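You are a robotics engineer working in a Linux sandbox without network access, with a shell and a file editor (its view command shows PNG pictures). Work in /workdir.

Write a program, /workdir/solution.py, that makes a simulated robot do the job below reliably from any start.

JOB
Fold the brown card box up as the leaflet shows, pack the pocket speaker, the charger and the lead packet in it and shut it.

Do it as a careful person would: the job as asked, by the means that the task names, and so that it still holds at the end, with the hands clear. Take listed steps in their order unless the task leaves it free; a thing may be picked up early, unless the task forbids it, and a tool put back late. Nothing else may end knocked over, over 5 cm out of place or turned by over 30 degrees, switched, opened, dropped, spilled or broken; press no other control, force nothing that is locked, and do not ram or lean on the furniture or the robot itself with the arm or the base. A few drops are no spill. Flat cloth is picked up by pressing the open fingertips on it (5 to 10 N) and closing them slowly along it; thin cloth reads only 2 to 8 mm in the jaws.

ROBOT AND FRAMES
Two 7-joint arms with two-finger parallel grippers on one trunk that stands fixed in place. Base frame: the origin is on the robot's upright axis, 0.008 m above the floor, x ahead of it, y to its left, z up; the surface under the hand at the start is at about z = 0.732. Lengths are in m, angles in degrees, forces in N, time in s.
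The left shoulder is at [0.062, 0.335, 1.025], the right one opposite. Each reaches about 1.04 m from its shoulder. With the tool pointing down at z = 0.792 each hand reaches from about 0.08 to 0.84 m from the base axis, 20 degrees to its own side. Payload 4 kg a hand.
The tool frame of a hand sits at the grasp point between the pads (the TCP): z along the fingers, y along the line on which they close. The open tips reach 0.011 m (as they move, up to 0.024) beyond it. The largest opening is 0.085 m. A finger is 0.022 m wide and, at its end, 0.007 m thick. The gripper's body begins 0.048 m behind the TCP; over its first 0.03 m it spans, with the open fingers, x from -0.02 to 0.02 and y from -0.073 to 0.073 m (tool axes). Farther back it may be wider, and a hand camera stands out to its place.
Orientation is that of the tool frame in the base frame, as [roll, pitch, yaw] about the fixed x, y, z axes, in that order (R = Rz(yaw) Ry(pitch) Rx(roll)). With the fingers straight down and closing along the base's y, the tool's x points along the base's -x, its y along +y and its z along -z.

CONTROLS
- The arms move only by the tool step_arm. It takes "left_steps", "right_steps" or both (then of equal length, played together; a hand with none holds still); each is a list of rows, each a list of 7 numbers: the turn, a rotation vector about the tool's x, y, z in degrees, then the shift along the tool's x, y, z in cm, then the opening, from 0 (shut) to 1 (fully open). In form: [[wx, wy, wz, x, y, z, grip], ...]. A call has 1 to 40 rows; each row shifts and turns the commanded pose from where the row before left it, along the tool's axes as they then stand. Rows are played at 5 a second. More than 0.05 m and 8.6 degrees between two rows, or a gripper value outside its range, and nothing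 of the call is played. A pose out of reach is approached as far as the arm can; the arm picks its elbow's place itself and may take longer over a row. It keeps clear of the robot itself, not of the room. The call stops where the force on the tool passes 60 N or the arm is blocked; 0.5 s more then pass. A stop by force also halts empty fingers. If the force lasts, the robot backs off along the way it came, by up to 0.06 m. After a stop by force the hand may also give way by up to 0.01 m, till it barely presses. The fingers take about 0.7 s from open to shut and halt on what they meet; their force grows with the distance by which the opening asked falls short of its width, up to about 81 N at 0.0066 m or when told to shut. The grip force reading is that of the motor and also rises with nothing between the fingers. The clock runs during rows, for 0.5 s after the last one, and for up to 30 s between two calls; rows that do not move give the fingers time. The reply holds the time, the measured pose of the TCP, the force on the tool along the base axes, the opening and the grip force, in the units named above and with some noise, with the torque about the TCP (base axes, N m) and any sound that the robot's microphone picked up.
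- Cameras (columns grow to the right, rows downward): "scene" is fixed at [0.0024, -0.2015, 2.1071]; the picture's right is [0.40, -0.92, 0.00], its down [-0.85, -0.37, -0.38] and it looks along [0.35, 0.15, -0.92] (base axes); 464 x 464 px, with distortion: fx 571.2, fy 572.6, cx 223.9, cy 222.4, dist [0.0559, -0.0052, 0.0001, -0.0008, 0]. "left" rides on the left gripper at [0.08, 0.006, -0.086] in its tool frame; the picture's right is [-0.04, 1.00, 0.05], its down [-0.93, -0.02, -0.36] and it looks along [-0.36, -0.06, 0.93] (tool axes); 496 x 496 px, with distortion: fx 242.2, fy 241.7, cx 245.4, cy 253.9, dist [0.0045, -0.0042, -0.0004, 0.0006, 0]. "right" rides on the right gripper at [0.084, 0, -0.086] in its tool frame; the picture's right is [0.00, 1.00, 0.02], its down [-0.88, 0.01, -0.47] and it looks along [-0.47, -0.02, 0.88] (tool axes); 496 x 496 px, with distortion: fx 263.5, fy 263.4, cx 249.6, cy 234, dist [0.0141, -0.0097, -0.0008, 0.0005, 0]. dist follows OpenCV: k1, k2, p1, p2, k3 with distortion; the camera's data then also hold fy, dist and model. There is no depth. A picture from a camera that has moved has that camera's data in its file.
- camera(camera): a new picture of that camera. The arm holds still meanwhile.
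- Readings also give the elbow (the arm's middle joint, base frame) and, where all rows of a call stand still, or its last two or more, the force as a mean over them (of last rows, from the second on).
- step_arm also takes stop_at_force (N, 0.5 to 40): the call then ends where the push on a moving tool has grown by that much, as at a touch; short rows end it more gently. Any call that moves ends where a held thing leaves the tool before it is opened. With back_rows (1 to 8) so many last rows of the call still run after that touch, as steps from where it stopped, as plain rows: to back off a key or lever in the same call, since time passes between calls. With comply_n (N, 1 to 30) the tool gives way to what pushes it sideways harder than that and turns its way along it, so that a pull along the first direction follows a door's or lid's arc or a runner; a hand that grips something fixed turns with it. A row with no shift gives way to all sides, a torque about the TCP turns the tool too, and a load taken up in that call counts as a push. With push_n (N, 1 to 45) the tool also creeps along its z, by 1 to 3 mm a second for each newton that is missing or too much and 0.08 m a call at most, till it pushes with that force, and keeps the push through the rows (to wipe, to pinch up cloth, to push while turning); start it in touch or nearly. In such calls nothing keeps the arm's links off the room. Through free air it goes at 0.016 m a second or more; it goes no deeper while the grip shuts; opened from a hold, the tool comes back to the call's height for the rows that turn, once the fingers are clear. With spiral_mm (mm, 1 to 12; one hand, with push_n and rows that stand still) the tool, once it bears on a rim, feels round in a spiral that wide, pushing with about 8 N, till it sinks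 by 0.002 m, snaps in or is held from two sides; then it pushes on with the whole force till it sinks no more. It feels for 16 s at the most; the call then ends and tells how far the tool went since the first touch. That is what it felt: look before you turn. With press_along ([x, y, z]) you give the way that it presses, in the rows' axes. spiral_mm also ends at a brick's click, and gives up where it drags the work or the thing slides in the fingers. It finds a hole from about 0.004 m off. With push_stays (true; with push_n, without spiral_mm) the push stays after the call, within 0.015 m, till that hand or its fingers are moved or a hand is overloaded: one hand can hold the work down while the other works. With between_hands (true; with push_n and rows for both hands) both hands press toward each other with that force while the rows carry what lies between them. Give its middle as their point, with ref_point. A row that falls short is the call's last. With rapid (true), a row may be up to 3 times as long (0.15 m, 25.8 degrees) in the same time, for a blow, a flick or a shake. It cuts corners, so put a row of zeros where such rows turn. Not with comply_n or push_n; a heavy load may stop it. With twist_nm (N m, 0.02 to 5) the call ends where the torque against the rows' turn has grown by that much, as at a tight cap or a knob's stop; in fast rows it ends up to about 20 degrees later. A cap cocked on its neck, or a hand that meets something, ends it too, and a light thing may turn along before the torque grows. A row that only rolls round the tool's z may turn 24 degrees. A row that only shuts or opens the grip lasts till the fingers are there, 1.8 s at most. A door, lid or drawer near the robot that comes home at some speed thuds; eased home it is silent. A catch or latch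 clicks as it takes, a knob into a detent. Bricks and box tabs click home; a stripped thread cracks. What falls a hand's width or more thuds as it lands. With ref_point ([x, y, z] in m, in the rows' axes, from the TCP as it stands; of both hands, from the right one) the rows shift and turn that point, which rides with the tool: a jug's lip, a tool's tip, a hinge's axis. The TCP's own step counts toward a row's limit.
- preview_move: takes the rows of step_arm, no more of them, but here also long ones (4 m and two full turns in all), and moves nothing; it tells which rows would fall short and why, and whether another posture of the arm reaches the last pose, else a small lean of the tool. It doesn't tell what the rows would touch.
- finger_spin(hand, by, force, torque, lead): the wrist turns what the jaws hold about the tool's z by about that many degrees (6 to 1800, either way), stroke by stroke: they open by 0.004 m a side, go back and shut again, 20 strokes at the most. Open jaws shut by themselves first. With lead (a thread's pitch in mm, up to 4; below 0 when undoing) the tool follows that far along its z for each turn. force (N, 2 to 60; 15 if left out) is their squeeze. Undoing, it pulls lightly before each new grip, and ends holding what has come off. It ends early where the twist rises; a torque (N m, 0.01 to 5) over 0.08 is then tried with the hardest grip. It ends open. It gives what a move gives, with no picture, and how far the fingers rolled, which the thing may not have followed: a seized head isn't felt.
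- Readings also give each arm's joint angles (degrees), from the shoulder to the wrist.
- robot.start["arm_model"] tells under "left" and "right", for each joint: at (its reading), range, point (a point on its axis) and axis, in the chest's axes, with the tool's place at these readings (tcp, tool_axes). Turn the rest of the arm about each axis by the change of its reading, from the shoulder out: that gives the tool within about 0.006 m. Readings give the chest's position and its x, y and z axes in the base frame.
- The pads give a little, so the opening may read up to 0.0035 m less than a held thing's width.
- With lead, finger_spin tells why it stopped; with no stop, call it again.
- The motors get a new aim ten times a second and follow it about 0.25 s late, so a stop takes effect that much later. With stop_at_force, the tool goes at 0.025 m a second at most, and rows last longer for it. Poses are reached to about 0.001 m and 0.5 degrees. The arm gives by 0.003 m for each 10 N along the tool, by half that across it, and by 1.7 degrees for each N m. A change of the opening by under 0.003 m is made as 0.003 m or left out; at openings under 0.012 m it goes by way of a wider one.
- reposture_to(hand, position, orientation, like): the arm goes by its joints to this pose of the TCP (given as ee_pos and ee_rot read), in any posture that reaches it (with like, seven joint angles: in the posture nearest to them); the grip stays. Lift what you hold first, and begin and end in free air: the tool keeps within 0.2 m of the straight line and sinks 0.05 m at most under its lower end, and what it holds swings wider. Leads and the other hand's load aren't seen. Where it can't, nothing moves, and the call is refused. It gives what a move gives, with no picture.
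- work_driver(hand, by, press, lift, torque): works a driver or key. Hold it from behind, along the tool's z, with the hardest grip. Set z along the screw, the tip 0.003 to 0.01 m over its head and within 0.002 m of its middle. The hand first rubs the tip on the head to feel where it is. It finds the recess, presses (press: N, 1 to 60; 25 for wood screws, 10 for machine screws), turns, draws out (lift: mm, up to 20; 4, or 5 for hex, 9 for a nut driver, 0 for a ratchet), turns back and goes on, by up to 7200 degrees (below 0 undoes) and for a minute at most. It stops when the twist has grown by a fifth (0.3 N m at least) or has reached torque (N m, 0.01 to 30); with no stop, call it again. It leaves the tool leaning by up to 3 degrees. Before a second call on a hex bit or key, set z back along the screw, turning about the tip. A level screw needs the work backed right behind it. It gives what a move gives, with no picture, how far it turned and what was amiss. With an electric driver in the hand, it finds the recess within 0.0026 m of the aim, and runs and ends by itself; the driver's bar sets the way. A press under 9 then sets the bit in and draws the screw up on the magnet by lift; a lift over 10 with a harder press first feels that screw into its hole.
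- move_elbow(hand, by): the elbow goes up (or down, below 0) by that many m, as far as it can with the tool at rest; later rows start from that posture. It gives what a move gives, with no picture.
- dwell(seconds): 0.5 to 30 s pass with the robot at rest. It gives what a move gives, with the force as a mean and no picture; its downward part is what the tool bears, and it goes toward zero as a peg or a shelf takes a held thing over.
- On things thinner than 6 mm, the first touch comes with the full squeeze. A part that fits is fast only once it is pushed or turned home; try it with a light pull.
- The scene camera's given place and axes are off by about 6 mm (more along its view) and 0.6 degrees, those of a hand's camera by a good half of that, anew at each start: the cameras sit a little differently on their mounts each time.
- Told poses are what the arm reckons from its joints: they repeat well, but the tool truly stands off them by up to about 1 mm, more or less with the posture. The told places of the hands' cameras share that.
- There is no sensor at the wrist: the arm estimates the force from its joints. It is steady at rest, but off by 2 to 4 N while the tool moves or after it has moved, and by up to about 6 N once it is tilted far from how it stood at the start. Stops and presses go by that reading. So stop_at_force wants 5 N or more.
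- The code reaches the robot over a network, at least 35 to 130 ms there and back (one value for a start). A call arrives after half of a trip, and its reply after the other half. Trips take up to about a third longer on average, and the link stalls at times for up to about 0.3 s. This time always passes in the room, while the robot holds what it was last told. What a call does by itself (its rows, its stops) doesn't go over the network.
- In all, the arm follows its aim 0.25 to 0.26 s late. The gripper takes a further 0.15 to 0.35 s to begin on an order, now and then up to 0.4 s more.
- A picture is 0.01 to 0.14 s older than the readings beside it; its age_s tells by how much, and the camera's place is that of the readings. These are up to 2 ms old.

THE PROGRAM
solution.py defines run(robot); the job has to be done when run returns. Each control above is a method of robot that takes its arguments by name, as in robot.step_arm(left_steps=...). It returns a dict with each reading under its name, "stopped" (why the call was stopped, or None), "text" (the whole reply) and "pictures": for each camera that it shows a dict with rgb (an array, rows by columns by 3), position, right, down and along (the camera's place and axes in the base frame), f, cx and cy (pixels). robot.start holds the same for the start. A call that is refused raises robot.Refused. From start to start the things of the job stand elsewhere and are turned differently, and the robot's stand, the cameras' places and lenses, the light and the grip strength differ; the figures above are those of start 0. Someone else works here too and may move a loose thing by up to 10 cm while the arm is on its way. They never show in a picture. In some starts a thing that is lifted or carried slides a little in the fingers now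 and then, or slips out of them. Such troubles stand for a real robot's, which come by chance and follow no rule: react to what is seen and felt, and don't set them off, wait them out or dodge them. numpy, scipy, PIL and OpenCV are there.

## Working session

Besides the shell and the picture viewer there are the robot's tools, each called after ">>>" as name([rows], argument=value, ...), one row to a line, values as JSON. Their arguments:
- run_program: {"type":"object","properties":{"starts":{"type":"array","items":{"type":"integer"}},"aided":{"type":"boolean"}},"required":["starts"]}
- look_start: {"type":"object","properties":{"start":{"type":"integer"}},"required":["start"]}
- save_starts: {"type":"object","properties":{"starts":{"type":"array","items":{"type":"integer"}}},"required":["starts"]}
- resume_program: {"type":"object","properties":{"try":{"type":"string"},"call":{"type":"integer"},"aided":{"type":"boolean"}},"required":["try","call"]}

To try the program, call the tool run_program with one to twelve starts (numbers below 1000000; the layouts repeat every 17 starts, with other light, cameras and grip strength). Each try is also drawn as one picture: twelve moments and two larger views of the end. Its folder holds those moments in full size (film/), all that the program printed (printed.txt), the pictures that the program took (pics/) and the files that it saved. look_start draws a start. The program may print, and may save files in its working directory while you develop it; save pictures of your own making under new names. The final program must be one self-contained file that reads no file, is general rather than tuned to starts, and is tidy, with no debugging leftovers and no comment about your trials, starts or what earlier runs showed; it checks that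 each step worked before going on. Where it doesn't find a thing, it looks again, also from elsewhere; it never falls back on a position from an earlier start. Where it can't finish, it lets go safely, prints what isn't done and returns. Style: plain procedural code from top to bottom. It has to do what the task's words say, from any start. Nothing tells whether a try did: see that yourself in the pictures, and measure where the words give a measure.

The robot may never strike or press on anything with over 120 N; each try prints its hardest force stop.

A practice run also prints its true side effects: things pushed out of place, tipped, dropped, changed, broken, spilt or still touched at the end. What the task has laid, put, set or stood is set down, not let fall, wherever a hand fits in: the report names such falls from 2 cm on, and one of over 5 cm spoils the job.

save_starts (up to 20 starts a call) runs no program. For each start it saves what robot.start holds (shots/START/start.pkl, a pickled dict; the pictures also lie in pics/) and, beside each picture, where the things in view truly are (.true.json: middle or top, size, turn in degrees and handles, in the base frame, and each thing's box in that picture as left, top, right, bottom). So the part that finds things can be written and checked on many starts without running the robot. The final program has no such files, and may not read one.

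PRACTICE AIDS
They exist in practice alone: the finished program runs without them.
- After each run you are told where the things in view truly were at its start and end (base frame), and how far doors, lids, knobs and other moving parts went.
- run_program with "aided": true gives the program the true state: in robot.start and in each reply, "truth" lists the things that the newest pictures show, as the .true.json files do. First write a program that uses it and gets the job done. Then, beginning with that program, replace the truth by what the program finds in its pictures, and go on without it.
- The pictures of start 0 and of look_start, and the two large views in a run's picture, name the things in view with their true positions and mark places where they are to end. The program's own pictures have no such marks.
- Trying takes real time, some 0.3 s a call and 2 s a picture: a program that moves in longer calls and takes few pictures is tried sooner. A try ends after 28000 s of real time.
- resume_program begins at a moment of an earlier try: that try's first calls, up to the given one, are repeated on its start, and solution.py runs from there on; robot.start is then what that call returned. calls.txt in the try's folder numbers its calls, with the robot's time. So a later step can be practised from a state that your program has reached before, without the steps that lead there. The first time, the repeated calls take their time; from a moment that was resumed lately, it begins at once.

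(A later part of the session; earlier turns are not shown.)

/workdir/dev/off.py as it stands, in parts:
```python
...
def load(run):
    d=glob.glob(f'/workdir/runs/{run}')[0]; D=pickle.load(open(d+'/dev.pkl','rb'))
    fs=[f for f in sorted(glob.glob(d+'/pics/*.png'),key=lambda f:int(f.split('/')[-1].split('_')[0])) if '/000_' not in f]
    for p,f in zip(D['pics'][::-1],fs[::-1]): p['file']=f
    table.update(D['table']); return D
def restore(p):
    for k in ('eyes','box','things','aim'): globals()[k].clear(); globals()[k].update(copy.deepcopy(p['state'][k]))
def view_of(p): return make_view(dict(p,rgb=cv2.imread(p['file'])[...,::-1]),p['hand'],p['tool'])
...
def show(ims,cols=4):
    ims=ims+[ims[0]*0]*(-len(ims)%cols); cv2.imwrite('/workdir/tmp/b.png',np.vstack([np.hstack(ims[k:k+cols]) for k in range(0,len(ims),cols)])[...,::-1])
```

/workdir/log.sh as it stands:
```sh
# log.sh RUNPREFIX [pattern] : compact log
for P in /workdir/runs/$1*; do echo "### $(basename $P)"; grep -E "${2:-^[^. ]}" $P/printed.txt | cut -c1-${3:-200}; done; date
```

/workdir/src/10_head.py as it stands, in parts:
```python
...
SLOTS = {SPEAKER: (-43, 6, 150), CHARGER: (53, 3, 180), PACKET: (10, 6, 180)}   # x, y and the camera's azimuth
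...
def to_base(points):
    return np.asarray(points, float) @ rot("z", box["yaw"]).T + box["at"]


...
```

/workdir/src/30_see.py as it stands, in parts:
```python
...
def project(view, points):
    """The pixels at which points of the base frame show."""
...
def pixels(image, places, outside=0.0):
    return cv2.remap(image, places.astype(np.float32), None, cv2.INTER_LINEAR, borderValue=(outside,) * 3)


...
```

```bash
cd /workdir && chmod +x log.sh; ./log.sh 042 '^(LOC|>>|==|[a-z]|St|CH|Tr|END)' 170 | head -120
```

```text
### 042_start1
== step 0 survey () call 0 t=0
== step 1 bring_blank () call 16 t=37
LOC 20 [0.93] 502 -22 288 err[0.4 -1.6 -0.4 0.1] t0  0.1s
LOC 64 [0.93] 503 -22 288 err[0.2 -1.9 -0.4 0.0] t0  0.1s
LOC 75 [0.94] 500 88 274 err[1.0 -1.7 -0.4 0.3] t0  0.2s
== step 2 fold_side ('right',) call 75 t=129
LOC 78 [0.94] 500 88 274 err[0.8 -1.7 -0.4 0.3] t0  0.1s
LOC 90 [0.94] 500 88 274 err[0.3 -2.2 -0.4 0.2] t0 RS83/79 0.2s
== step 3 fold_side ('left',) call 90 t=159
LOC 93 [0.94] 500 89 274 err[0.4 -2.1 -0.4 0.2] t0 RS83/79 0.2s
LOC 105 [0.92] 501 88 274 err[0.1 -2.2 -0.4 0.1] t0 RS83/79 LS79/79 0.2s
== step 4 fold_ears ('right',) call 105 t=188
LOC 108 [0.92] 501 88 274 err[0.2 -2.1 -0.4 0.1] t0 RS82/79 LS79/79 0.2s
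LOC 121 [0.9] 501 89 274 err[1.0 -0.8 -0.4 0.3] t0 RS78/74 RFE90/90 RBE89/89 LS81/79 0.3s
== step 5 fold_ears ('left',) call 121 t=223
LOC 124 [0.91] 501 89 274 err[0.8 -1.4 -0.4 0.3] t0 RS76/74 RFE90/90 RBE90/89 LS80/79 0.3s
LOC 137 [0.88] 501 89 274 err[0.6 -1.3 -0.4 0.1] t0 RS77/74 RFE90/90 RBE90/89 LS73/73 LFE92/91 LBE93/90 0.3s
== step 6 fold_front_wall () call 137 t=258
LOC 140 [0.88] 502 89 274 err[0.6 -1.6 -0.4 0.2] t0 RS77/74 RFE89/90 RBE91/89 LS73/73 LFE92/91 LBE93/90 0.3s
LOC 164 [0.94] 502 90 274 err[0.7 -1.7 -0.4 -0.1] t0 FW89/90 RS92/88 LS90/90 0.2s
== step 7 fold_lid () call 164 t=320
LOC 167 [0.95] 501 90 274 err[0.7 -1.3 -0.4 -0.1] t0  0.2s
LOC 203 [0.92] 500 91 274 err[1.2 -1.0 -0.4 0.1] t0 BW27/28 FLA71/68 RW89/90 LW90/91 0.3s
== step 8 pack ('pocket speaker',) call 203 t=419
LOC 206 [0.93] 500 91 274 err[1.2 -1.0 -0.4 0.1] t0 BW28/28 FLA71/68 RW89/90 LW90/91 0.3s
LOC 230 [0.92] 500 91 274 err[1.4 -1.0 -0.4 0.1] t0 BW28/28 FLA71/68 RW90/90 LW90/91 0.3s
== step 9 pack ('charger',) call 230 t=461
LOC 233 [0.93] 500 91 274 err[1.4 -1.0 -0.4 0.1] t0 BW28/28 FLA71/68 RW90/90 LW91/91 0.3s
LOC 254 [0.92] 500 91 274 err[0.3 -1.1 -0.4 0.1] t0 BW28/28 FLA71/68 RW88/90 LW90/91 0.3s
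== step 10 pack ('lead packet',) call 254 t=500
LOC 257 [0.94] 500 91 274 err[0.3 -0.9 -0.4 0.1] t0 BW28/28 FLA71/68 RW90/90 LW90/91 0.3s
LOC 278 [0.93] 500 91 274 err[1.3 -0.9 -0.4 0.1] t0 BW28/28 FLA71/68 RW89/90 LW90/91 0.3s
== step 11 shut_box () call 278 t=536
LOC 281 [0.93] 500 91 274 err[1.2 -0.9 -0.4 0.1] t0 BW28/28 FLA71/68 RW89/90 LW90/91 0.3s
>> 294 ['heard: click, click']
LOC 303 [0.9] 500 90 275 err[0.9 -1.2 -0.4 -0.1] t0  0.1s
END 303 t=600 FW89 WT80 IW98 BW87 LID93 FLA86 RS89 RFE90 RBE90 RW90 LS89 LFE90 LBE90 LW90 err[0.9 -1.2 -0.4 -0.1] t0
### 042_start5
== step 0 survey () call 0 t=0
== step 1 bring_blank () call 16 t=38
LOC 20 [0.96] 541 -98 100 err[1.7 0.1 0.1 0.0] t0  0.1s
LOC 64 [0.97] 541 -98 100 err[1.6 0.1 0.1 0.0] t0  0.2s
LOC 74 [0.95] 524 58 182 err[0.6 -2.2 0.1 0.2] t0  0.2s
LOC 85 [0.96] 473 18 268 err[-1.6 -0.8 0.1 0.2] t0  0.2s
== step 2 fold_side ('right',) call 85 t=177
LOC 88 [0.93] 473 18 268 err[-1.5 -0.8 0.1 0.2] t0  0.2s
LOC 100 [0.93] 473 18 268 err[-1.9 -1.3 0.1 0.2] t0 RS82/79 0.2s
== step 3 fold_side ('left',) call 100 t=206
LOC 103 [0.95] 473 18 268 err[-1.9 -1.3 0.1 0.1] t0 RS82/79 0.2s
LOC 115 [0.9] 474 18 268 err[-1.9 -1.0 0.1 0.2] t0 RS81/79 LS83/80 0.2s
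== step 4 fold_ears ('right',) call 115 t=236
LOC 118 [0.9] 474 18 268 err[-2.0 -0.9 0.1 0.3] t0 RS81/79 LS83/80 0.2s
LOC 131 [0.92] 474 18 268 err[-1.7 -1.2 0.1 0.4] t0 RS76/73 RFE92/92 RBE94/90 LS83/80 0.3s
== step 5 fold_ears ('left',) call 131 t=272
LOC 134 [0.91] 474 18 268 err[-1.9 -1.5 0.1 0.4] t0 RS75/73 RFE92/92 RBE94/90 LS83/80 0.3s
LOC 147 [0.93] 475 18 268 err[-1.7 -0.8 0.1 0.2] t0 RS76/73 RFE92/92 RBE94/90 LS78/74 LFE91/90 LBE91/88 0.3s
== step 6 fold_front_wall () call 147 t=308
LOC 150 [0.93] 475 18 268 err[-1.6 -1.0 0.1 0.1] t0 RS77/73 RFE92/92 RBE105/90 LS76/74 LFE91/90 LBE91/88 0.3s
CHEAT right back ear
LOC 174 [0.94] 475 17 268 err[-1.6 -1.6 0.1 0.4] t0 FW89/90 RS90/88 LS92/90 0.2s
== step 7 fold_lid () call 174 t=372
LOC 177 [0.91] 474 17 268 err[-1.6 -1.1 0.1 0.4] t0  0.2s
LOC 213 [0.93] 473 18 267 err[-1.3 -0.8 0.1 -0.4] t0 BW27/28 FLA71/68 RW85/88 LW91/93 0.3s
== step 8 pack ('pocket speaker',) call 213 t=475
LOC 216 [0.94] 473 18 267 err[-1.2 -0.7 0.1 -0.3] t0 BW27/28 FLA71/68 RW86/88 LW90/93 0.3s
LOC 241 [0.94] 473 18 267 err[-1.2 -0.8 0.1 -0.3] t0 BW27/28 FLA71/68 RW85/88 LW90/93 0.3s
== step 9 pack ('charger',) call 241 t=520
LOC 244 [0.94] 473 18 267 err[-1.2 -0.8 0.1 -0.4] t0 BW27/28 FLA71/68 RW85/88 LW90/93 0.3s
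LOC 264 [0.93] 473 18 267 err[-1.4 -0.8 0.1 -0.4] t0 BW27/28 FLA71/68 RW84/88 LW91/93 0.3s
== step 10 pack ('lead packet',) call 264 t=558
LOC 267 [0.94] 473 18 267 err[-1.2 -1.0 0.1 -0.4] t0 BW27/28 FLA72/68 RW85/88 LW91/93 0.3s
>> 282 ['stopped in row 5 (right hand): the held thing left the tool; the commanded pose is now the measured one']
LOC 291 [0.94] 473 18 267 err[-1.2 -0.8 0.1 -0.4] t0 BW27/28 FLA71/68 RW86/88 LW91/93 0.3s
the lead packet is not in the box; trying again
LOC 295 [0.94] 473 18 267 err[-1.2 -0.9 0.1 -0.3] t0 BW27/28 FLA71/68 RW86/88 LW91/93 0.3s
the lead packet is not to be found; trying again
LOC 324 [0.94] 473 18 267 err[-1.4 -0.8 0.1 -0.4] t0 BW27/28 FLA71/68 RW86/88 LW91/93 0.3s
Stopped, as the lead packet is not to be found. Not done: packing the lead packet, shutting the box
END 350 t=679 FW90 WT77 IW102 BW28 LID1 FLA68 RS88 RFE90 RBE90 RW88 LS88 LFE90 LBE88 LW93 err[-1.4 -0.8 0.1 -0.4] t0
### 042_start7
== step 0 survey () call 0 t=0
== step 1 bring_blank () call 16 t=39
LOC 20 [0.81] 415 138 104 err[-1.2 -1.1 0.7 0.2] t0  0.1s
>> 42 ['left hand out of reach, approached as far as the arm can: row 2 (row 2: joint 4 at its end (1 is at the shoulder); short by 0.029 m and 1.0 degrees)']
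a pose is out of reach; trying again
LOC 47 [0.83] 415 138 104 err[-1.3 -1.1 0.7 0.2] t0  0.1s
>> 51 ['left hand out of reach, approached as far as the arm can: row 2 (row 2: joint 4 at its end (1 is at the shoulder); short by 0.025 m and 0.0 degrees)']
a pose is out of reach; trying again
LOC 56 [0.81] 414 138 104 err[-1.5 -1.4 0.7 0.2] t0  0.1s
>> 60 ['left hand out of reach, approached as far as the arm can: row 2 (row 2: joint 4 at its end (1 is at the shoulder); short by 0.022 m and 0.0 degrees)']
Stopped, as a pose is out of reach. Not done: bringing the box round, folding the right side, folding the left side, folding the right ears, folding the left ears, foldin
END 62 t=112  err[-1.5 -1.4 0.7 0.2] t0
### 042_start8
== step 0 survey () call 0 t=0
== step 1 bring_blank () call 16 t=37
LOC 20 [0.98] 634 33 262 err[0.4 -1.7 0.1 -0.4] t0  0.2s
LOC 42 [0.97] 633 33 262 err[0.4 -1.4 0.1 -0.4] t0  0.1s
LOC 53 [0.94] 563 76 277 err[0.6 -1.6 0.1 0.3] t0  0.1s
== step 2 fold_side ('right',) call 53 t=100
LOC 56 [0.94] 563 76 277 err[0.8 -1.7 0.1 0.2] t0  0.1s
LOC 68 [0.94] 563 78 276 err[1.0 -1.5 0.1 0.5] t0 RS0/1 0.2s
the right side is not folded; trying again
LOC 72 [0.94] 563 78 277 err[1.1 -1.4 0.1 0.5] t0 RS-0/1 0.2s
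LOC 84 [0.94] 564 80 276 err[0.8 -1.3 0.1 -0.4] t0 RS1/1 0.2s
the right side is not folded; trying again
LOC 88 [0.93] 564 80 276 err[1.1 -1.2 0.1 -0.4] t0 RS0/1 0.2s
LOC 100 [0.93] 565 82 276 err[0.7 -1.2 0.1 -0.1] t0 RS-0/1 0.2s
Stopped, as the right side is not folded. Not done: folding the right side, folding the left side, folding the right ears, folding the left ears, folding and locking the 
END 101 t=199 RS1 err[0.7 -1.2 0.1 -0.1] t0
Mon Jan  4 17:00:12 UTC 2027
```

```bash
cd /workdir && grep -A 32 "step 6" runs/042_start1/printed.txt | cut -c1-220; grep -A 26 "step 11" runs/042_start1/printed.txt | cut -c1-250; grep -l click runs/*/printed.txt
```

```text
== step 6 fold_front_wall () call 137 t=258
. 138 259 inspect_box:806 L[-110 38 190] e[0 -0 0] F[-1 -0 1] w84.8/0 R[110 22 191] e[0 0 -1] F[-1 -1 0] w85.0/0 | RS74 RFE90 RBE89 LS73 LFE91 LBE90 err[0.6 -1.3 -0.4 0.1] t0
LOC 140 [0.88] 502 89 274 err[0.6 -1.6 -0.4 0.2] t0 RS77/74 RFE89/90 RBE91/89 LS73/73 LFE92/91 LBE93/90 0.3s
THG 140 | lea 569 318 38x66 e 0.5 -0.1 l2.2 a-1 | poc 700 314 54x54 e -0.1 0.3 l2.9 a0
. 141 264 fold_front_wall:1128 L[-93 12 19] e[1 -0 1] F[-1 -1 0] w35.8/0 R[60 -110 150] e[0 -0 0] F[-1 0 1] w85.0/0 | RS74 RFE90 RBE89 LS73 LFE91 LBE90 err[0.6 -1.6 -0.4 0.2] t0
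. 142 266 fold_front_wall:1129 L[-87 13 21] e[0 -1 -1] F[-0 -1 1] w2.9/72 | RS74 RFE90 RBE88 LS90 LFE91 LBE90 err[-0.4 -1.6 -0.4 0.2] t0
. 144 269 raise_front_wall:1086 R[-1 -121 14] e[1 0 0] F[-0 -0 2] w85.0/0 | RS74 RFE90 RBE88 LS90 LFE91 LBE90 err[-0.4 -1.6 -0.4 0.2] t0
. 145 273 raise_front_wall:1088 R[0 -84 49] e[-0 4 -1] F[-0 -8 4] w85.0/2 | FW9 WT30 IW14 RS74 RFE90 RBE88 LS90 LFE91 LBE90 err[-3.0 4.6 0.6 1.2] t0
. 147 278 raise_front_wall:1091 R[-0 -104 6] e[0 2 0] F[1 -6 2] w85.0/2 | WT12 RS74 RFE90 RBE88 LS90 LFE91 LBE90 err[-1.2 2.5 -0.4 0.2] t0
. 148 281 raise_front_wall:1092 R[-1 -67 27] e[1 1 -3] F[-2 -6 8] w85.0/2 | WT66 IW12 RS74 RFE90 RBE88 LS90 LFE91 LBE90 err[-2.0 4.6 0.6 1.2] t0
. 149 284 raise_front_wall:1093 R[-1 -101 25] e[1 0 -1] F[-2 -3 3] w3.2/72 | FW3 WT78 IW9 RS74 RFE90 RBE88 LS90 LFE91 LBE90 err[-0.3 0.4 -0.4 1.2] t0
. 151 288 raise_front_wall:1096 R[-1 -54 68] e[1 2 1] F[-3 -6 -2] w2.9/71 | FW90 WT8 IW-8 RS74 RFE91 RBE88 LS90 LFE91 LBE90 err[0.7 0.4 0.6 1.2] t0
. 153 295 raise_front_wall:1098 R[0 -84 110] e[-0 -1 0] F[-1 -1 1] w48.3/0 | FW50 WT26 RS74 RFE90 RBE88 LS90 LFE91 LBE90 err[-0.5 -2.6 0.6 0.2] t0
. 154 299 roll_inner_wall:1111 R[71 -120 44] e[1 -0 0] F[1 -0 4] w85.0/0 | FW50 WT26 RS74 RFE90 RBE88 LS90 LFE91 LBE90 err[-0.4 -1.6 0.6 0.2] t0
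. 155 304 roll_inner_wall:1112 R[44 -10 39] e[-0 -0 -2] F[3 -4 5] w85.0/2 | FW91 WT80 IW9 RS91 RFE91 RBE88 LS90 LFE91 LBE90 err[-2.2 1.6 -0.4 1.2] t0
. 156 307 roll_inner_wall:1114 R[26 -64 15] e[2 -3 -5] F[0 -1 7] w85.0/2 | FW91 WT98 IW36 RS90 RFE91 RBE88 LS90 LFE90 LBE90 err[-0.5 -2.6 -0.4 0.2] t0
. 157 310 roll_inner_wall:1116 R[27 -51 13] e[1 -0 -1] F[-1 -3 3] w9.6/22 | FW90 WT71 IW109 RS88 RFE90 RBE88 LS90 LFE90 LBE90 err[-1.2 1.5 -0.4 1.2] t0
. 159 313 roll_inner_wall:1119 R[28 -52 111] e[-0 -1 -1] F[-2 -1 0] w40.3/0 | FW90 WT78 IW101 RS88 RFE90 RBE88 LS90 LFE90 LBE90 err[-0.4 -1.6 0.6 0.2] t0
. 160 316 fold_front_wall:1134 L[-87 12 111] e[1 0 -1] F[-2 -2 -1] w30.1/0 | FW90 WT78 IW101 RS88 RFE90 RBE88 LS90 LFE90 LBE90 err[-0.4 -1.6 -0.4 0.2] t0
. 161 317 raise_hands:315 L[-87 13 129] e[-0 -1 1] F[1 -3 -2] w30.1/0 R[28 -52 131] e[-0 -1 -1] F[-1 -1 0] w40.3/0 | FW90 WT78 IW101 RS88 RFE90 RBE88 LS90 LFE90 LBE90 err[-0.4 -1.6 -0.4 0.2] t0
. 162 320 inspect_box:806 L[-110 38 190] e[0 -0 0] F[-1 -2 -1] w85.0/0 R[110 23 190] e[-0 -1 0] F[0 -0 2] w85.0/0 | FW90 WT78 IW101 RS88 RFE90 RBE88 LS90 LFE90 LBE90 err[-0.4 -1.6 -0.4 0.2] t0
LOC 164 [0.94] 502 90 274 err[0.7 -1.7 -0.4 -0.1] t0 FW89/90 RS92/88 LS90/90 0.2s
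THG 164 | lea 569 318 38x66 e 0.3 -0.3 l1.8 a-0 | poc 700 314 54x54 e -0.4 0.0 l2.9 a0
== step 7 fold_lid () call 164 t=320
. 165 321 inspect_box:806 L[-110 38 190] e[0 0 0] F[0 -2 1] w85.0/0 R[109 22 190] e[1 -0 -0] F[0 -0 2] w85.0/0 | FW90 WT78 IW101 RS88 RFE90 RBE88 LS90 LFE90 LBE90 err[0.7 -1.7 -0.4 -0.1] t0
LOC 167 [0.95] 501 90 274 err[0.7 -1.3 -0.4 -0.1] t0  0.2s
THG 167 | lea 570 318 38x66 e 0.6 -0.1 l2.3 a-1 | poc 700 314 54x54 e 0.0 0.2 l2.9 a0
. 168 326 raise_back_wall:1181 R[29 -53 14] e[-1 -0 -0] F[-1 -1 4] w35.8/0 L[-150 132 99] e[-0 -0 -1] F[-2 -2 3] w40.3/0 | FW90 WT78 IW101 RS88 RFE90 RBE88 LS90 LFE90 LBE90 err[0.7 -1.3 -0.4 -0.1] t0
. 169 327 raise_back_wall:1183 R[28 -52 14] e[-0 -1 -0] F[-1 -1 3] w9.3/78 | FW90 WT78 IW102 RS89 RFE90 RBE88 LS90 LFE90 LBE90 err[0.9 0.7 -0.4 -0.1] t0
. 171 330 raise_back_wall:1185 R[28 -58 42] e[0 -0 0] F[0 1 -1] w9.3/78 | FW90 WT78 IW102 RS89 RFE90 RBE88 LS90 LFE90 LBE90 err[0.6 -3.3 47.6 -0.1] t20
. 172 332 raise_back_wall:1186 L[-58 131 99] e[0 0 -1] F[-0 -2 1] w2.9/72 | FW90 WT78 IW102 LID-1 RS89 RFE90 RBE88 LS90 LFE90 LBE90 err[0.6 -3.3 47.6 -0.1] t20
. 174 337 raise_back_wall:1190 R[28 -54 14] e[0 0 -1] F[0 -3 5] w9.3/78 L[-58 56 90] e[-0 0 -0] F[-2 5 2] w2.9/72 | FW90 WT78 IW102 BW89 LID2 RS89 RFE90 RBE88 LS90 LFE90 LBE90 err[-0.2 -0.2 0.6 -0.1] t0
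. 176 343 raise_back_wall:1193 R[28 -53 84] e[0 -0 0] F[-2 -0 3] w33.6/0 | FW90 WT79 IW100 BW83 LID6 RS89 RFE90 RBE88 LS89 LFE90 LBE90 err[0.5 -5.3 1.6 -0.1] t1
== step 11 shut_box () call 278 t=536
. 279 537 inspect_box:806 L[-110 37 191] e[-0 1 -1] F[-0 -2 -1] w85.0/0 R[110 23 189] e[-1 -0 1] F[-1 -0 1] w85.0/0 | FW90 WT75 IW103 BW28 LID1 FLA68 RS88 RFE90 RBE88 RW90 LS88 LFE90 LBE90 LW91 err[1.3 -0.9 -0.4 0.1] t0
LOC 281 [0.93] 500 91 274 err[1.2 -0.9 -0.4 0.1] t0 BW28/28 FLA71/68 RW89/90 LW90/91 0.3s
THG 281 | cha 508 44 28x46 e 0.5 5.0 l1.1 a-0 | poc 501 132 52x52 e 0.2 -0.3 l1.3 a0
. 283 549 swing_lid:1281 R[88 -47 58] e[-0 -0 -0] F[0 -2 3] w0.0/61 L[-0 219 53] e[0 -0 0] F[1 -2 0] w0.0/62 | FW90 WT75 IW103 BW28 LID1 FLA68 RS88 RFE90 RBE88 RW90 LS88 LFE90 LBE90 LW91 err[1.2 -0.9 -0.4 0.1] t0
. 284 550 swing_lid:1283 R[88 -46 46] e[-0 -1 -7] F[3 -2 17] w0.0/67 | FW90 WT77 IW102 BW28 LID1 FLA68 RS89 RFE90 RBE88 RW90 LS88 LFE90 LBE90 LW91 err[0.2 -0.8 -0.4 0.1] t0
. 285 554 swing_lid:1286 L[-1 69 127] e[1 1 0] F[-1 -0 -2] w0.0/62 | FW90 WT77 IW102 BW85 LID8 FLA68 RS89 RFE90 RBE89 RW90 LS88 LFE90 LBE90 LW91 err[0.2 -1.8 -0.4 0.1] t0
. 286 558 swing_lid:1287 L[3 -4 83] e[1 0 0] F[1 -1 2] w0.0/62 | FW90 WT77 IW102 BW90 LID64 FLA68 RS89 RFE90 RBE89 RW90 LS88 LFE90 LBE90 LW91 err[0.2 -1.8 -0.4 0.1] t0
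. 287 562 tuck_flap:1295 R[20 -76 86] e[0 -0 -0] F[1 -2 3] w0.0/63 | FW90 WT77 IW102 BW90 LID64 FLA68 RS89 RFE90 RBE89 RW90 LS88 LFE90 LBE90 LW91 err[0.2 -1.8 -0.4 0.1] t0
. 288 564 tuck_flap:1297 R[21 -61 69] e[-0 0 -1] F[1 -2 4] w0.0/62 | FW90 WT77 IW102 BW87 LID70 FLA82 RS89 RFE90 RBE89 RW90 LS88 LFE90 LBE90 LW91 err[0.2 -1.8 -0.4 0.1] t0
. 289 568 tuck_flap:1298 L[14 69 29] e[1 0 1] F[-1 0 -0] w0.0/67 | FW90 WT77 IW102 BW89 LID66 FLA86 RS89 RFE90 RBE89 RW90 LS88 LFE90 LBE90 LW91 err[0.2 -1.8 -0.4 0.1] t0
. 290 568 tuck_flap:1300 R[22 -56 65] e[-0 1 -0] F[1 -5 3] w0.0/63 | FW90 WT77 IW102 BW89 LID67 FLA100 RS89 RFE90 RBE89 RW90 LS88 LFE90 LBE90 LW91 err[1.2 -1.9 -0.4 0.1] t0
. 291 569 tuck_flap:1300 R[23 -52 62] e[-1 1 -0] F[-1 -5 5] w0.0/62 | FW90 WT77 IW102 BW89 LID68 FLA110 RS89 RFE90 RBE90 RW90 LS88 LFE90 LBE90 LW91 err[2.2 -2.0 -0.4 1.1] t0
. 292 570 tuck_flap:1300 R[23 -52 56] e[-0 1 -0] F[1 -4 5] w0.0/68 | FW90 WT77 IW102 BW89 LID71 FLA112 RS89 RFE90 RBE90 RW90 LS88 LFE90 LBE90 LW91 err[2.2 -2.0 -0.4 1.1] t0
. 293 571 tuck_flap:1300 R[23 -52 51] e[0 0 -4] F[0 -5 11] w0.0/68 | FW90 WT80 IW99 BW89 LID74 FLA113 RS89 RFE90 RBE90 RW90 LS88 LFE90 LBE90 LW91 err[2.2 -1.0 -0.4 1.1] t0
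>> 294 ['heard: click, click']
. 294 575 tuck_flap:1301 L[4 -10 71] e[1 -0 -1] F[0 1 6] w0.0/62 | FW89 WT80 IW98 BW86 LID79 FLA107 RS89 RFE90 RBE90 RW90 LS88 LFE90 LBE90 LW91 err[2.2 -1.0 -0.4 1.1] t0
. 295 577 tuck_flap:1302 R[144 -72 97] e[-1 0 -0] F[-2 -2 3] w0.0/62 | FW89 WT80 IW98 BW86 LID80 FLA93 RS89 RFE90 RBE90 RW90 LS89 LFE90 LBE90 LW91 err[2.2 -1.0 -0.4 1.1] t0
. 296 579 shut_box:1309 L[-1 -14 49] e[1 1 0] F[-2 -3 6] w0.0/62 | FW89 WT80 IW98 BW87 LID93 FLA86 RS89 RFE90 RBE90 RW90 LS89 LFE90 LBE90 LW90 err[2.2 -1.0 -0.4 1.1] t0
. 298 588 shut_box:1311 L[-0 -13 69] e[0 0 1] F[-0 -1 -2] w0.0/62 | FW89 WT80 IW98 BW87 LID93 FLA86 RS89 RFE90 RBE90 RW90 LS89 LFE90 LBE90 LW90 err[2.2 -1.0 -0.4 1.1] t0
. 300 592 raise_hands:315 L[-0 -13 131] e[0 1 -0] F[-0 -2 -1] w0.0/62 R[143 -72 130] e[0 1 0] F[-0 -2 2] w0.0/62 | FW89 WT80 IW98 BW87 LID93 FLA86 RS89 RFE90 RBE90 RW90 LS89 LFE90 LBE90 LW90 err[2.2 -1.0 -0.4 1.1] t0
. 301 600 inspect_box:806 L[-110 37 190] e[0 1 0] F[0 -2 -2] w85.0/0 R[110 22 190] e[-0 0 0] F[-0 -1 1] w85.0/0 | FW89 WT80 IW98 BW87 LID93 FLA86 RS89 RFE90 RBE90 RW90 LS89 LFE90 LBE90 LW90 err[2.2 -1.0 -0.4 1.1] t0
LOC 303 [0.9] 500 90 275 err[0.9 -1.2 -0.4 -0.1] t0  0.1s
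THG 303
The box is folded, packed and shut.
END 303 t=600 FW89 WT80 IW98 BW87 LID93 FLA86 RS89 RFE90 RBE90 RW90 LS89 LFE90 LBE90 LW90 err[0.9 -1.2 -0.4 -0.1] t0
                                                                                                                                                                                                                                                          
runs/021_start1/printed.txt
runs/042_start1/printed.txt
```

View /workdir/runs/042_start1/film.png

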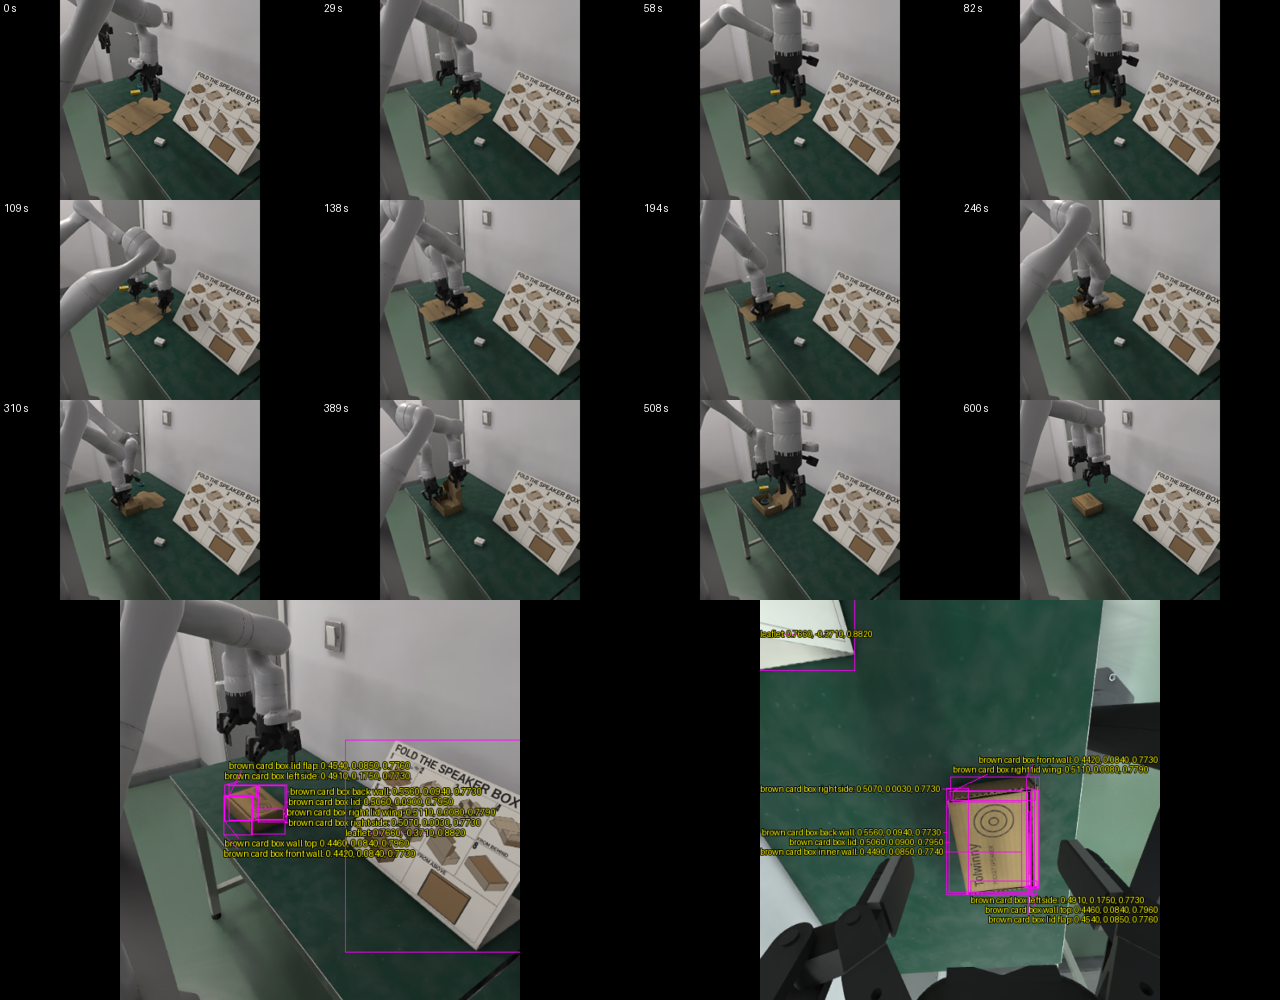

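```bash
cd /workdir && grep -B8 -A6 click runs/021_start1/printed.txt | cut -c1-260
```

```text
  1  175.3 swing      R[57.9 -15.4 27.2] e[5.3 -1.8 -3.5] F[-6.1 -1.6 9.1] w85.8/0 | RS91 LS90 RFE91 LFE91 RBE91 LBE90 FW91 WT98 IW15 box[2.2 2.9 1.3] -86.0 t0
  2  176.5 swing      R[58.6 -33.5 19.5] e[4.0 -2.6 -3.6] F[-4.5 1.3 5.7] w85.8/0 | RS91 LS90 RFE91 LFE90 RBE91 LBE90 FW91 WT98 IW28 box[2.1 1.9 1.3] -87.0 t0
  3  178.5 swing      R[26.6 -64.8 13.2] e[1.4 -2.6 -2.3] F[1.0 1.4 7.1] w85.8/1 | RS91 LS90 RFE90 LFE90 RBE91 LBE90 FW91 WT99 IW40 box[-1.0 0.1 1.3] -87.0 t0
  6  182.0 pinch      R[27.4 -42.6 12.0] e[0.6 -2.2 -0.0] F[-1.4 1.9 5.2] w35.8/1 | RS91 LS90 RFE90 LFE90 RBE91 LBE90 FW90 WT98 IW45 box[-0.1 -1.0 1.3] -88.0 t0
  8  184.3 pinch      R[27.8 -42.2 12.5] e[0.4 -2.6 -0.3] F[-0.5 -0.7 2.7] w26.9/0 | RS88 LS90 RFE90 LFE90 RBE91 LBE90 FW88 WT81 IW73 box[-0.9 2.0 1.3] -87.0 t0
 10  186.3 pinch      R[27.9 -46.3 12.4] e[0.2 -2.2 -0.4] F[-1.0 -1.0 3.5] w18.2/6 | RS88 LS90 RFE90 LFE90 RBE91 LBE90 FW89 WT80 IW86 box[0.1 2.0 1.3] -87.0 t0
 12  188.9 pinch      R[28.3 -50.0 10.7] e[-0.1 -1.1 1.3] F[0.5 -2.8 1.3] w12.2/1 | RS89 LS90 RFE90 LFE90 RBE91 LBE90 FW89 WT80 IW99 box[0.1 2.0 1.3] -87.0 t0
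   >> ['heard: click, click']
 14  190.7 pinch      R[28.2 -50.7 11.2] e[0.0 -1.4 0.8] F[2.1 -3.4 0.0] w9.6/8 | RS89 LS90 RFE90 LFE90 RBE91 LBE90 FW90 WT81 IW100 box[-0.9 2.0 2.3] -87.0 t0
 16  193.2 pinch      R[28.3 -51.1 10.8] e[-0.2 -1.5 1.1] F[1.4 -3.0 -0.3] w9.3/34 | RS89 LS90 RFE90 LFE90 RBE91 LBE90 FW90 WT81 IW100 box[0.1 2.0 1.3] -87.0 t0
 18  194.9 away       L[-85.9 12.1 20.3] e[-2.4 2.4 0.1] F[-1.7 -1.9 2.7] w2.9/72 R[27.4 -51.4 109.4] e[0.7 -1.5 0.6] F[-2.0 -2.0 0.6] w40.0/0 | RS89 LS91 RFE90 LFE90 RBE91 LBE90 FW89 WT81 IW98 box[0.0 0.0 2.3] -87.0 t1
 20  197.2 away       L[-87.1 12.3 141.5] e[-1.2 2.6 0.0] F[-1.0 -1.8 -0.8] w35.8/0 R[27.3 -51.5 109.4] e[0.8 -1.5 0.6] F[-1.9 -1.8 0.9] w40.3/0 | RS89 LS91 RFE90 LFE90 RBE91 LBE90 FW89 WT81 IW98 box[-1.0 0.1 1.3] -87.0 t0
                                                                                                                                                                                                                                                                    
```

```bash
cd /workdir
grep -A 14 "step 2" runs/042_start8/printed.txt | cut -c1-220;  grep -A 14 "step 2" runs/042_start1/printed.txt | grep fold_side| cut -c1-220; grep -A 14 "step 2" runs/042_start5/printed.txt | grep fold_side| cut -c1-220; grep -A 14 "step 2" runs/040_start8/printed.txt | grep fold_side| cut -c1-220; grep -A 30 "step 10" runs/042_start5/printed.txt | cut -d'|' -f1 | cut -c1-200
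```

```text
== step 2 fold_side ('right',) call 53 t=100
. 54 101 inspect_box:806 L[-109 43 191] e[-0 0 -1] F[0 2 1] w85.0/0 R[109 18 190] e[0 -1 -0] F[1 -1 -1] w85.0/0 |  err[0.6 -1.6 0.1 0.3] t0
LOC 56 [0.94] 563 76 277 err[0.8 -1.7 0.1 0.2] t0  0.1s
THG 56 | cha 601 291 31x43 e 1.2 -1.1 l-1.1 a1
. 57 104 fold_side:1040 L[-0 0 13] e[0 0 0] F[-1 2 3] w0.0/34 R[150 -1 8] e[1 1 -0] F[-1 -1 -2] w0.0/38 |  err[0.8 -1.7 0.1 0.2] t0
. 58 105 fold_side:1041 L[0 1 7] e[0 -1 -10] F[-4 -2 20] w0.0/37 R[148 -0 1] e[0 0 -1] F[2 -1 -3] w0.0/38 |  err[0.8 -1.7 0.1 0.2] t0
. 59 108 fold_side:1043 R[126 -0 29] e[0 0 -1] F[-1 -1 -1] w0.0/38 | RS1 err[-2.0 -0.3 0.1 0.2] t0
. 61 111 fold_side:1045 R[147 -1 26] e[0 1 -0] F[1 -0 0] w0.0/38 | RS1 err[-1.0 -0.4 0.1 0.2] t0
. 62 116 fold_side:1047 R[72 -1 22] e[0 1 -0] F[1 -3 -1] w0.0/38 | RS1 err[-1.0 -0.4 0.1 0.2] t0
. 64 126 fold_side:1050 R[126 -1 75] e[-0 1 -0] F[1 -2 -2] w0.0/38 | RS1 err[-1.0 -0.4 0.1 0.2] t0
. 65 128 raise_hands:315 L[-0 -0 120] e[-0 0 0] F[0 4 2] w0.0/34 R[127 0 130] e[-1 -0 -0] F[1 -1 -1] w0.0/38 | RS1 err[-1.0 -0.4 0.1 0.2] t0
. 66 130 inspect_box:806 L[-109 43 191] e[-0 -0 -1] F[2 -0 2] w85.0/0 R[109 17 190] e[-0 -0 -0] F[-0 -1 1] w85.0/0 | RS1 err[-1.0 -0.4 0.1 0.2] t0
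LOC 68 [0.94] 563 78 276 err[1.0 -1.5 0.1 0.5] t0 RS0/1 0.2s
THG 68 | cha 601 291 31x43 e 1.5 -1.1 l-1.3 a1
the right side is not folded; trying again
== step 2 fold_side ('right',) call 75 t=129
. 79 134 fold_side:1040 L[-1 0 13] e[1 -0 1] F[-2 -1 2] w0.0/59 R[151 0 8] e[-0 -0 -0] F[-0 -1 0] w0.0/62 |  err[0.8 -1.7 -0.4 0.3] t0
. 80 135 fold_side:1041 L[-0 0 7] e[0 -1 -10] F[-5 -8 24] w0.0/67 R[148 1 -0] e[0 -1 0] F[-2 -0 2] w0.0/62 |  err[0.8 -1.7 -0.4 0.3] t0
. 81 138 fold_side:1043 R[133 1 29] e[-7 -1 -1] F[8 -1 4] w0.0/67 | RS39 err[-0.2 -1.7 -0.4 0.3] t0
. 83 141 fold_side:1045 R[147 0 26] e[-0 -0 -0] F[-0 1 2] w0.0/62 | RS16 err[-0.2 -1.7 -0.4 0.3] t0
. 84 146 fold_side:1047 R[72 0 23] e[-1 -0 -1] F[4 -0 6] w0.0/68 | RS134 err[-0.1 -0.7 -0.4 0.3] t0
. 86 156 fold_side:1050 R[127 -0 75] e[-1 0 0] F[-1 -1 0] w0.0/62 | RS79 RFE-1 RBE-1 err[-0.1 -0.7 -0.4 0.3] t0
== step 3 fold_side ('left',) call 90 t=159
== step 2 fold_side ('right',) call 85 t=177
. 89 180 fold_side:1040 L[1 -0 14] e[-1 0 0] F[-1 0 2] w0.0/53 R[151 -0 8] e[-0 0 0] F[1 -1 1] w0.0/53 |  err[-1.5 -0.8 0.1 0.2] t0
. 90 182 fold_side:1041 L[0 0 7] e[-0 -0 -10] F[-2 -5 23] w0.0/57 R[148 0 0] e[-0 -0 -0] F[1 1 2] w0.0/54 |  err[-1.5 -0.8 0.1 0.2] t0
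. 91 185 fold_side:1043 R[133 -1 27] e[-7 1 0] F[12 2 2] w0.0/56 | RS36 err[-1.5 -0.8 0.1 0.2] t0
. 93 188 fold_side:1045 R[147 -0 26] e[0 0 0] F[-1 -0 -0] w0.0/54 | RS15 err[-1.5 -0.8 0.1 0.2] t0
. 94 193 fold_side:1047 R[72 0 22] e[-1 -0 -1] F[3 -0 4] w0.0/57 | RS134 err[-1.5 -0.8 0.1 0.2] t0
. 96 203 fold_side:1050 R[127 -0 74] e[-1 0 1] F[-0 1 -2] w0.0/54 | RS79 RFE-1 RBE-1 err[-1.5 -0.8 0.1 0.2] t0
== step 3 fold_side ('left',) call 100 t=206
== step 10 pack ('lead packet',) call 264 t=558
. 265 560 inspect_box:806 L[-109 24 190] e[-0 1 0] F[2 -0 1] w85.0/0 R[110 35 190] e[0 -0 -0] F[0 -1 -1] w85.0/0 
LOC 267 [0.94] 473 18 267 err[-1.2 -1.0 0.1 -0.4] t0 BW27/28 FLA72/68 RW85/88 LW91/93 0.3s
THG 267 
. 268 564 hover_over:862 L[-379 -90 335] e[0 0 -0] F[-0 0 -1] w85.0/0 
. 269 567 hover_over:865 R[326 -133 150] e[0 1 -0] F[-1 2 -2] w85.0/0 
THG 270 
. 271 568 hover_over:865 R[325 -130 55] e[1 -0 -0] F[-1 0 -1] w85.0/0 
THG 272 
. 273 570 pick_up:881 R[328 -128 32] e[0 0 0] F[-0 0 1] w73.2/0 
. 274 572 pick_up:882 R[328 -128 7] e[-0 1 0] F[1 3 -0] w73.2/0 
. 275 573 pick_up:890 R[328 -128 7] e[-0 1 0] F[1 1 -2] w64.7/0 
. 276 575 pick_up:890 R[328 -128 7] e[-0 1 0] F[1 1 -2] w63.2/0 
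. 277 576 pick_up:890 R[328 -128 7] e[-0 1 0] F[1 1 -1] w62.4/0 
. 278 578 pick_up:890 R[328 -128 7] e[-0 0 0] F[2 1 -2] w60.8/0 
. 279 580 pick_up:890 R[328 -128 7] e[-0 1 -0] F[1 1 -1] w59.5/0 
. 280 581 pick_up:890 R[328 -128 7] e[-0 0 0] F[-0 1 -2] w58.4/0 
. 281 583 pick_up:890 R[328 -128 7] e[-0 0 0] F[-0 1 -2] w57.6/1 
>> 282 ['stopped in row 5 (right hand): the held thing left the tool; the commanded pose is now the measured one']
. 283 586 pick_up:890 R[328 -128 8] e[-0 0 -0] F[0 2 -2] w57.2/7 
. 284 587 pick_up:892 R[327 -128 39] e[0 0 -0] F[-1 0 -2] w57.2/6 
. 285 592 pack:955 R[11 7 68] e[-0 -0 0] F[2 0 -2] w57.2/7 
. 286 595 set_down:906 R[11 6 11] e[-1 -0 -1] F[-1 1 0] w57.2/6 
. 287 598 set_down:912 R[11 6 101] e[-1 -0 -0] F[1 -0 -3] w65.7/0 
. 288 598 raise_hands:315 R[11 6 131] e[-1 0 -1] F[-0 2 -2] w65.7/0 
. 289 604 inspect_box:806 L[-110 25 190] e[0 -0 0] F[1 -2 2] w85.0/0 R[110 35 190] e[-0 0 0] F[-3 1 -3] w85.0/0 
LOC 291 [0.94] 473 18 267 err[-1.2 -0.8 0.1 -0.4] t0 BW27/28 FLA71/68 RW86/88 LW91/93 0.3s
THG 291 
the lead packet is not in the box; trying again
. 292 607 let_go:326 L[-111 25 250] e[1 0 -0] F[1 -1 0] w85.0/0 R[110 35 250] e[0 -0 -1] F[-1 0 -2] w85.0/0 
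. 293 608 inspect_box:806 L[-110 25 190] e[0 0 0] F[-0 0 1] w85.0/0 R[110 35 190] e[0 -0 0] F[-0 2 0] w85.0/0 
```

```bash
cd /workdir && cat dev/off.py ed.py; ls runs/042_start5/pics | tail -30 | tr '\n' ' '
```

```text
import pickle,glob,time,sys
for f in sorted(glob.glob('/workdir/src/*.py')): exec(compile(open(f).read(),f,'exec'))
np.set_printoptions(suppress=True,precision=2,linewidth=200)
def survey_data(f):
    D=pickle.load(open(f,'rb'))
    for h in HANDS: eyes[h]=dict(gain=None,error=np.zeros(6))
    V={}
    for p in D['pics']: V.setdefault(p['tag'],[]).append(make_view(p,p['hand'],(*p['tool'],85)))
    box.update(at=vec(0,0,np.mean(D['z'])),yaw=0,folds=dict.fromkeys(PANELS,0.),loose={})
    return D,V
SV=sorted(glob.glob('/workdir/runs/*/survey.pkl'))
def calibrated(f):
    D,V=survey_data(f); c=pickle.load(open('/workdir/tmp/cal.pkl','rb'))[f]; box.update(at=c[0]['at'],yaw=c[0]['yaw'])
    for h in HANDS: eyes[h]['error']=c[1][h]
    return D,V
import copy
def load(run):
    d=glob.glob(f'/workdir/runs/{run}')[0]; D=pickle.load(open(d+'/dev.pkl','rb'))
    fs=[f for f in sorted(glob.glob(d+'/pics/*.png'),key=lambda f:int(f.split('/')[-1].split('_')[0])) if '/000_' not in f]
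    for p,f in zip(D['pics'][::-1],fs[::-1]): p['file']=f
    table.update(D['table']); return D
def restore(p):
    for k in ('eyes','box','things','aim'): globals()[k].clear(); globals()[k].update(copy.deepcopy(p['state'][k]))
def view_of(p): return make_view(dict(p,rgb=cv2.imread(p['file'])[...,::-1]),p['hand'],p['tool'])
def draw(v,size=400,gain=1.3):
    im=(v['rgb']*gain).clip(0,255).astype(np.uint8)
    for c,_ in panel_shapes(box['folds']).values(): cv2.polylines(im,[np.round(project(v,to_base(c))*16).astype(np.int32)],True,(255,0,255),1,cv2.LINE_AA,4)
    return cv2.resize(im,(size,size),interpolation=cv2.INTER_AREA)
def show(ims,cols=4):
    ims=ims+[ims[0]*0]*(-len(ims)%cols); cv2.imwrite('/workdir/tmp/b.png',np.vstack([np.hstack(ims[k:k+cols]) for k in range(0,len(ims),cols)])[...,::-1])
import glob
def sub(old,new,count=1):
    hits=[f for f in sorted(glob.glob('/workdir/src/*.py')) if old in open(f).read()]
    assert len(hits)==1,(hits,old)
    s=open(hits[0]).read(); assert count==0 or s.count(old)==count,(s.count(old),old)
    open(hits[0],'w').write(s.replace(old,new))
def fn(name,new):
    import re
    hits=[f for f in sorted(glob.glob('/workdir/src/*.py')) if f'\ndef {name}(' in open(f).read()]
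    assert len(hits)==1,(hits,name)
    s=open(hits[0]).read(); a=s.index(f'\ndef {name}(')+1; m=re.search(r'\n\n\n',s[a:]); b=a+m.end() if m else len(s)
    open(hits[0],'w').write(s[:a]+(new.strip('\n')+('\n\n\n' if m else '\n') if new else '')+s[b:])
376_right.json 376_right.png 378_left.json 378_left.png 379_right.json 379_right.png 381_left.json 381_left.png 382_right.json 382_right.png 384_left.json 384_left.png 385_right.json 385_right.png 387_left.json 387_left.png 388_right.json 388_right.png 390_left.json 390_left.png 391_right.json 391_right.png 393_left.json 393_left.png 394_right.json 394_right.png 396_left.json 396_left.png 397_right.json 397_right.png 
```

```bash
cd /workdir && cat > tmp/t8.py <<'E'
exec(open('/workdir/dev/off.py').read())
ims=[];ms=[]
for run,calls in (('042_start5',(290,291)),('042_start1',(277,278))):
    D=load(run)
    for p in D['pics']:
        if p['call'] in calls:
            restore(p); v=view_of(p)
            g=to_base(np.mgrid[-100:100:.6,-70:70:.6,22:23].reshape(3,334,234).T[::-1])
            pl=project(v,g); ims.append((pixels(v['rgb'],pl)*1.4).clip(0,255).astype(np.uint8)); ms.append(np.dstack([(pixels(v['card'],pl)*127+127).astype(np.uint8)]*3))
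            print([round(float(np.mean(pixels(v['card'],project(v,to_base(np.mgrid[x-10:x+11:4,y-14:y+15:4,22:23].reshape(3,1,-1).T)))>.5)),2) for x,y,_ in SLOTS.values()])
show(ims+ms)
E
python3 tmp/t8.py
```

```text
[0.0, 0.0, 0.15]
[0.0, 0.0, 0.81]
[0.0, 0.0, 0.04]
[0.0, 0.0, 0.44]
```

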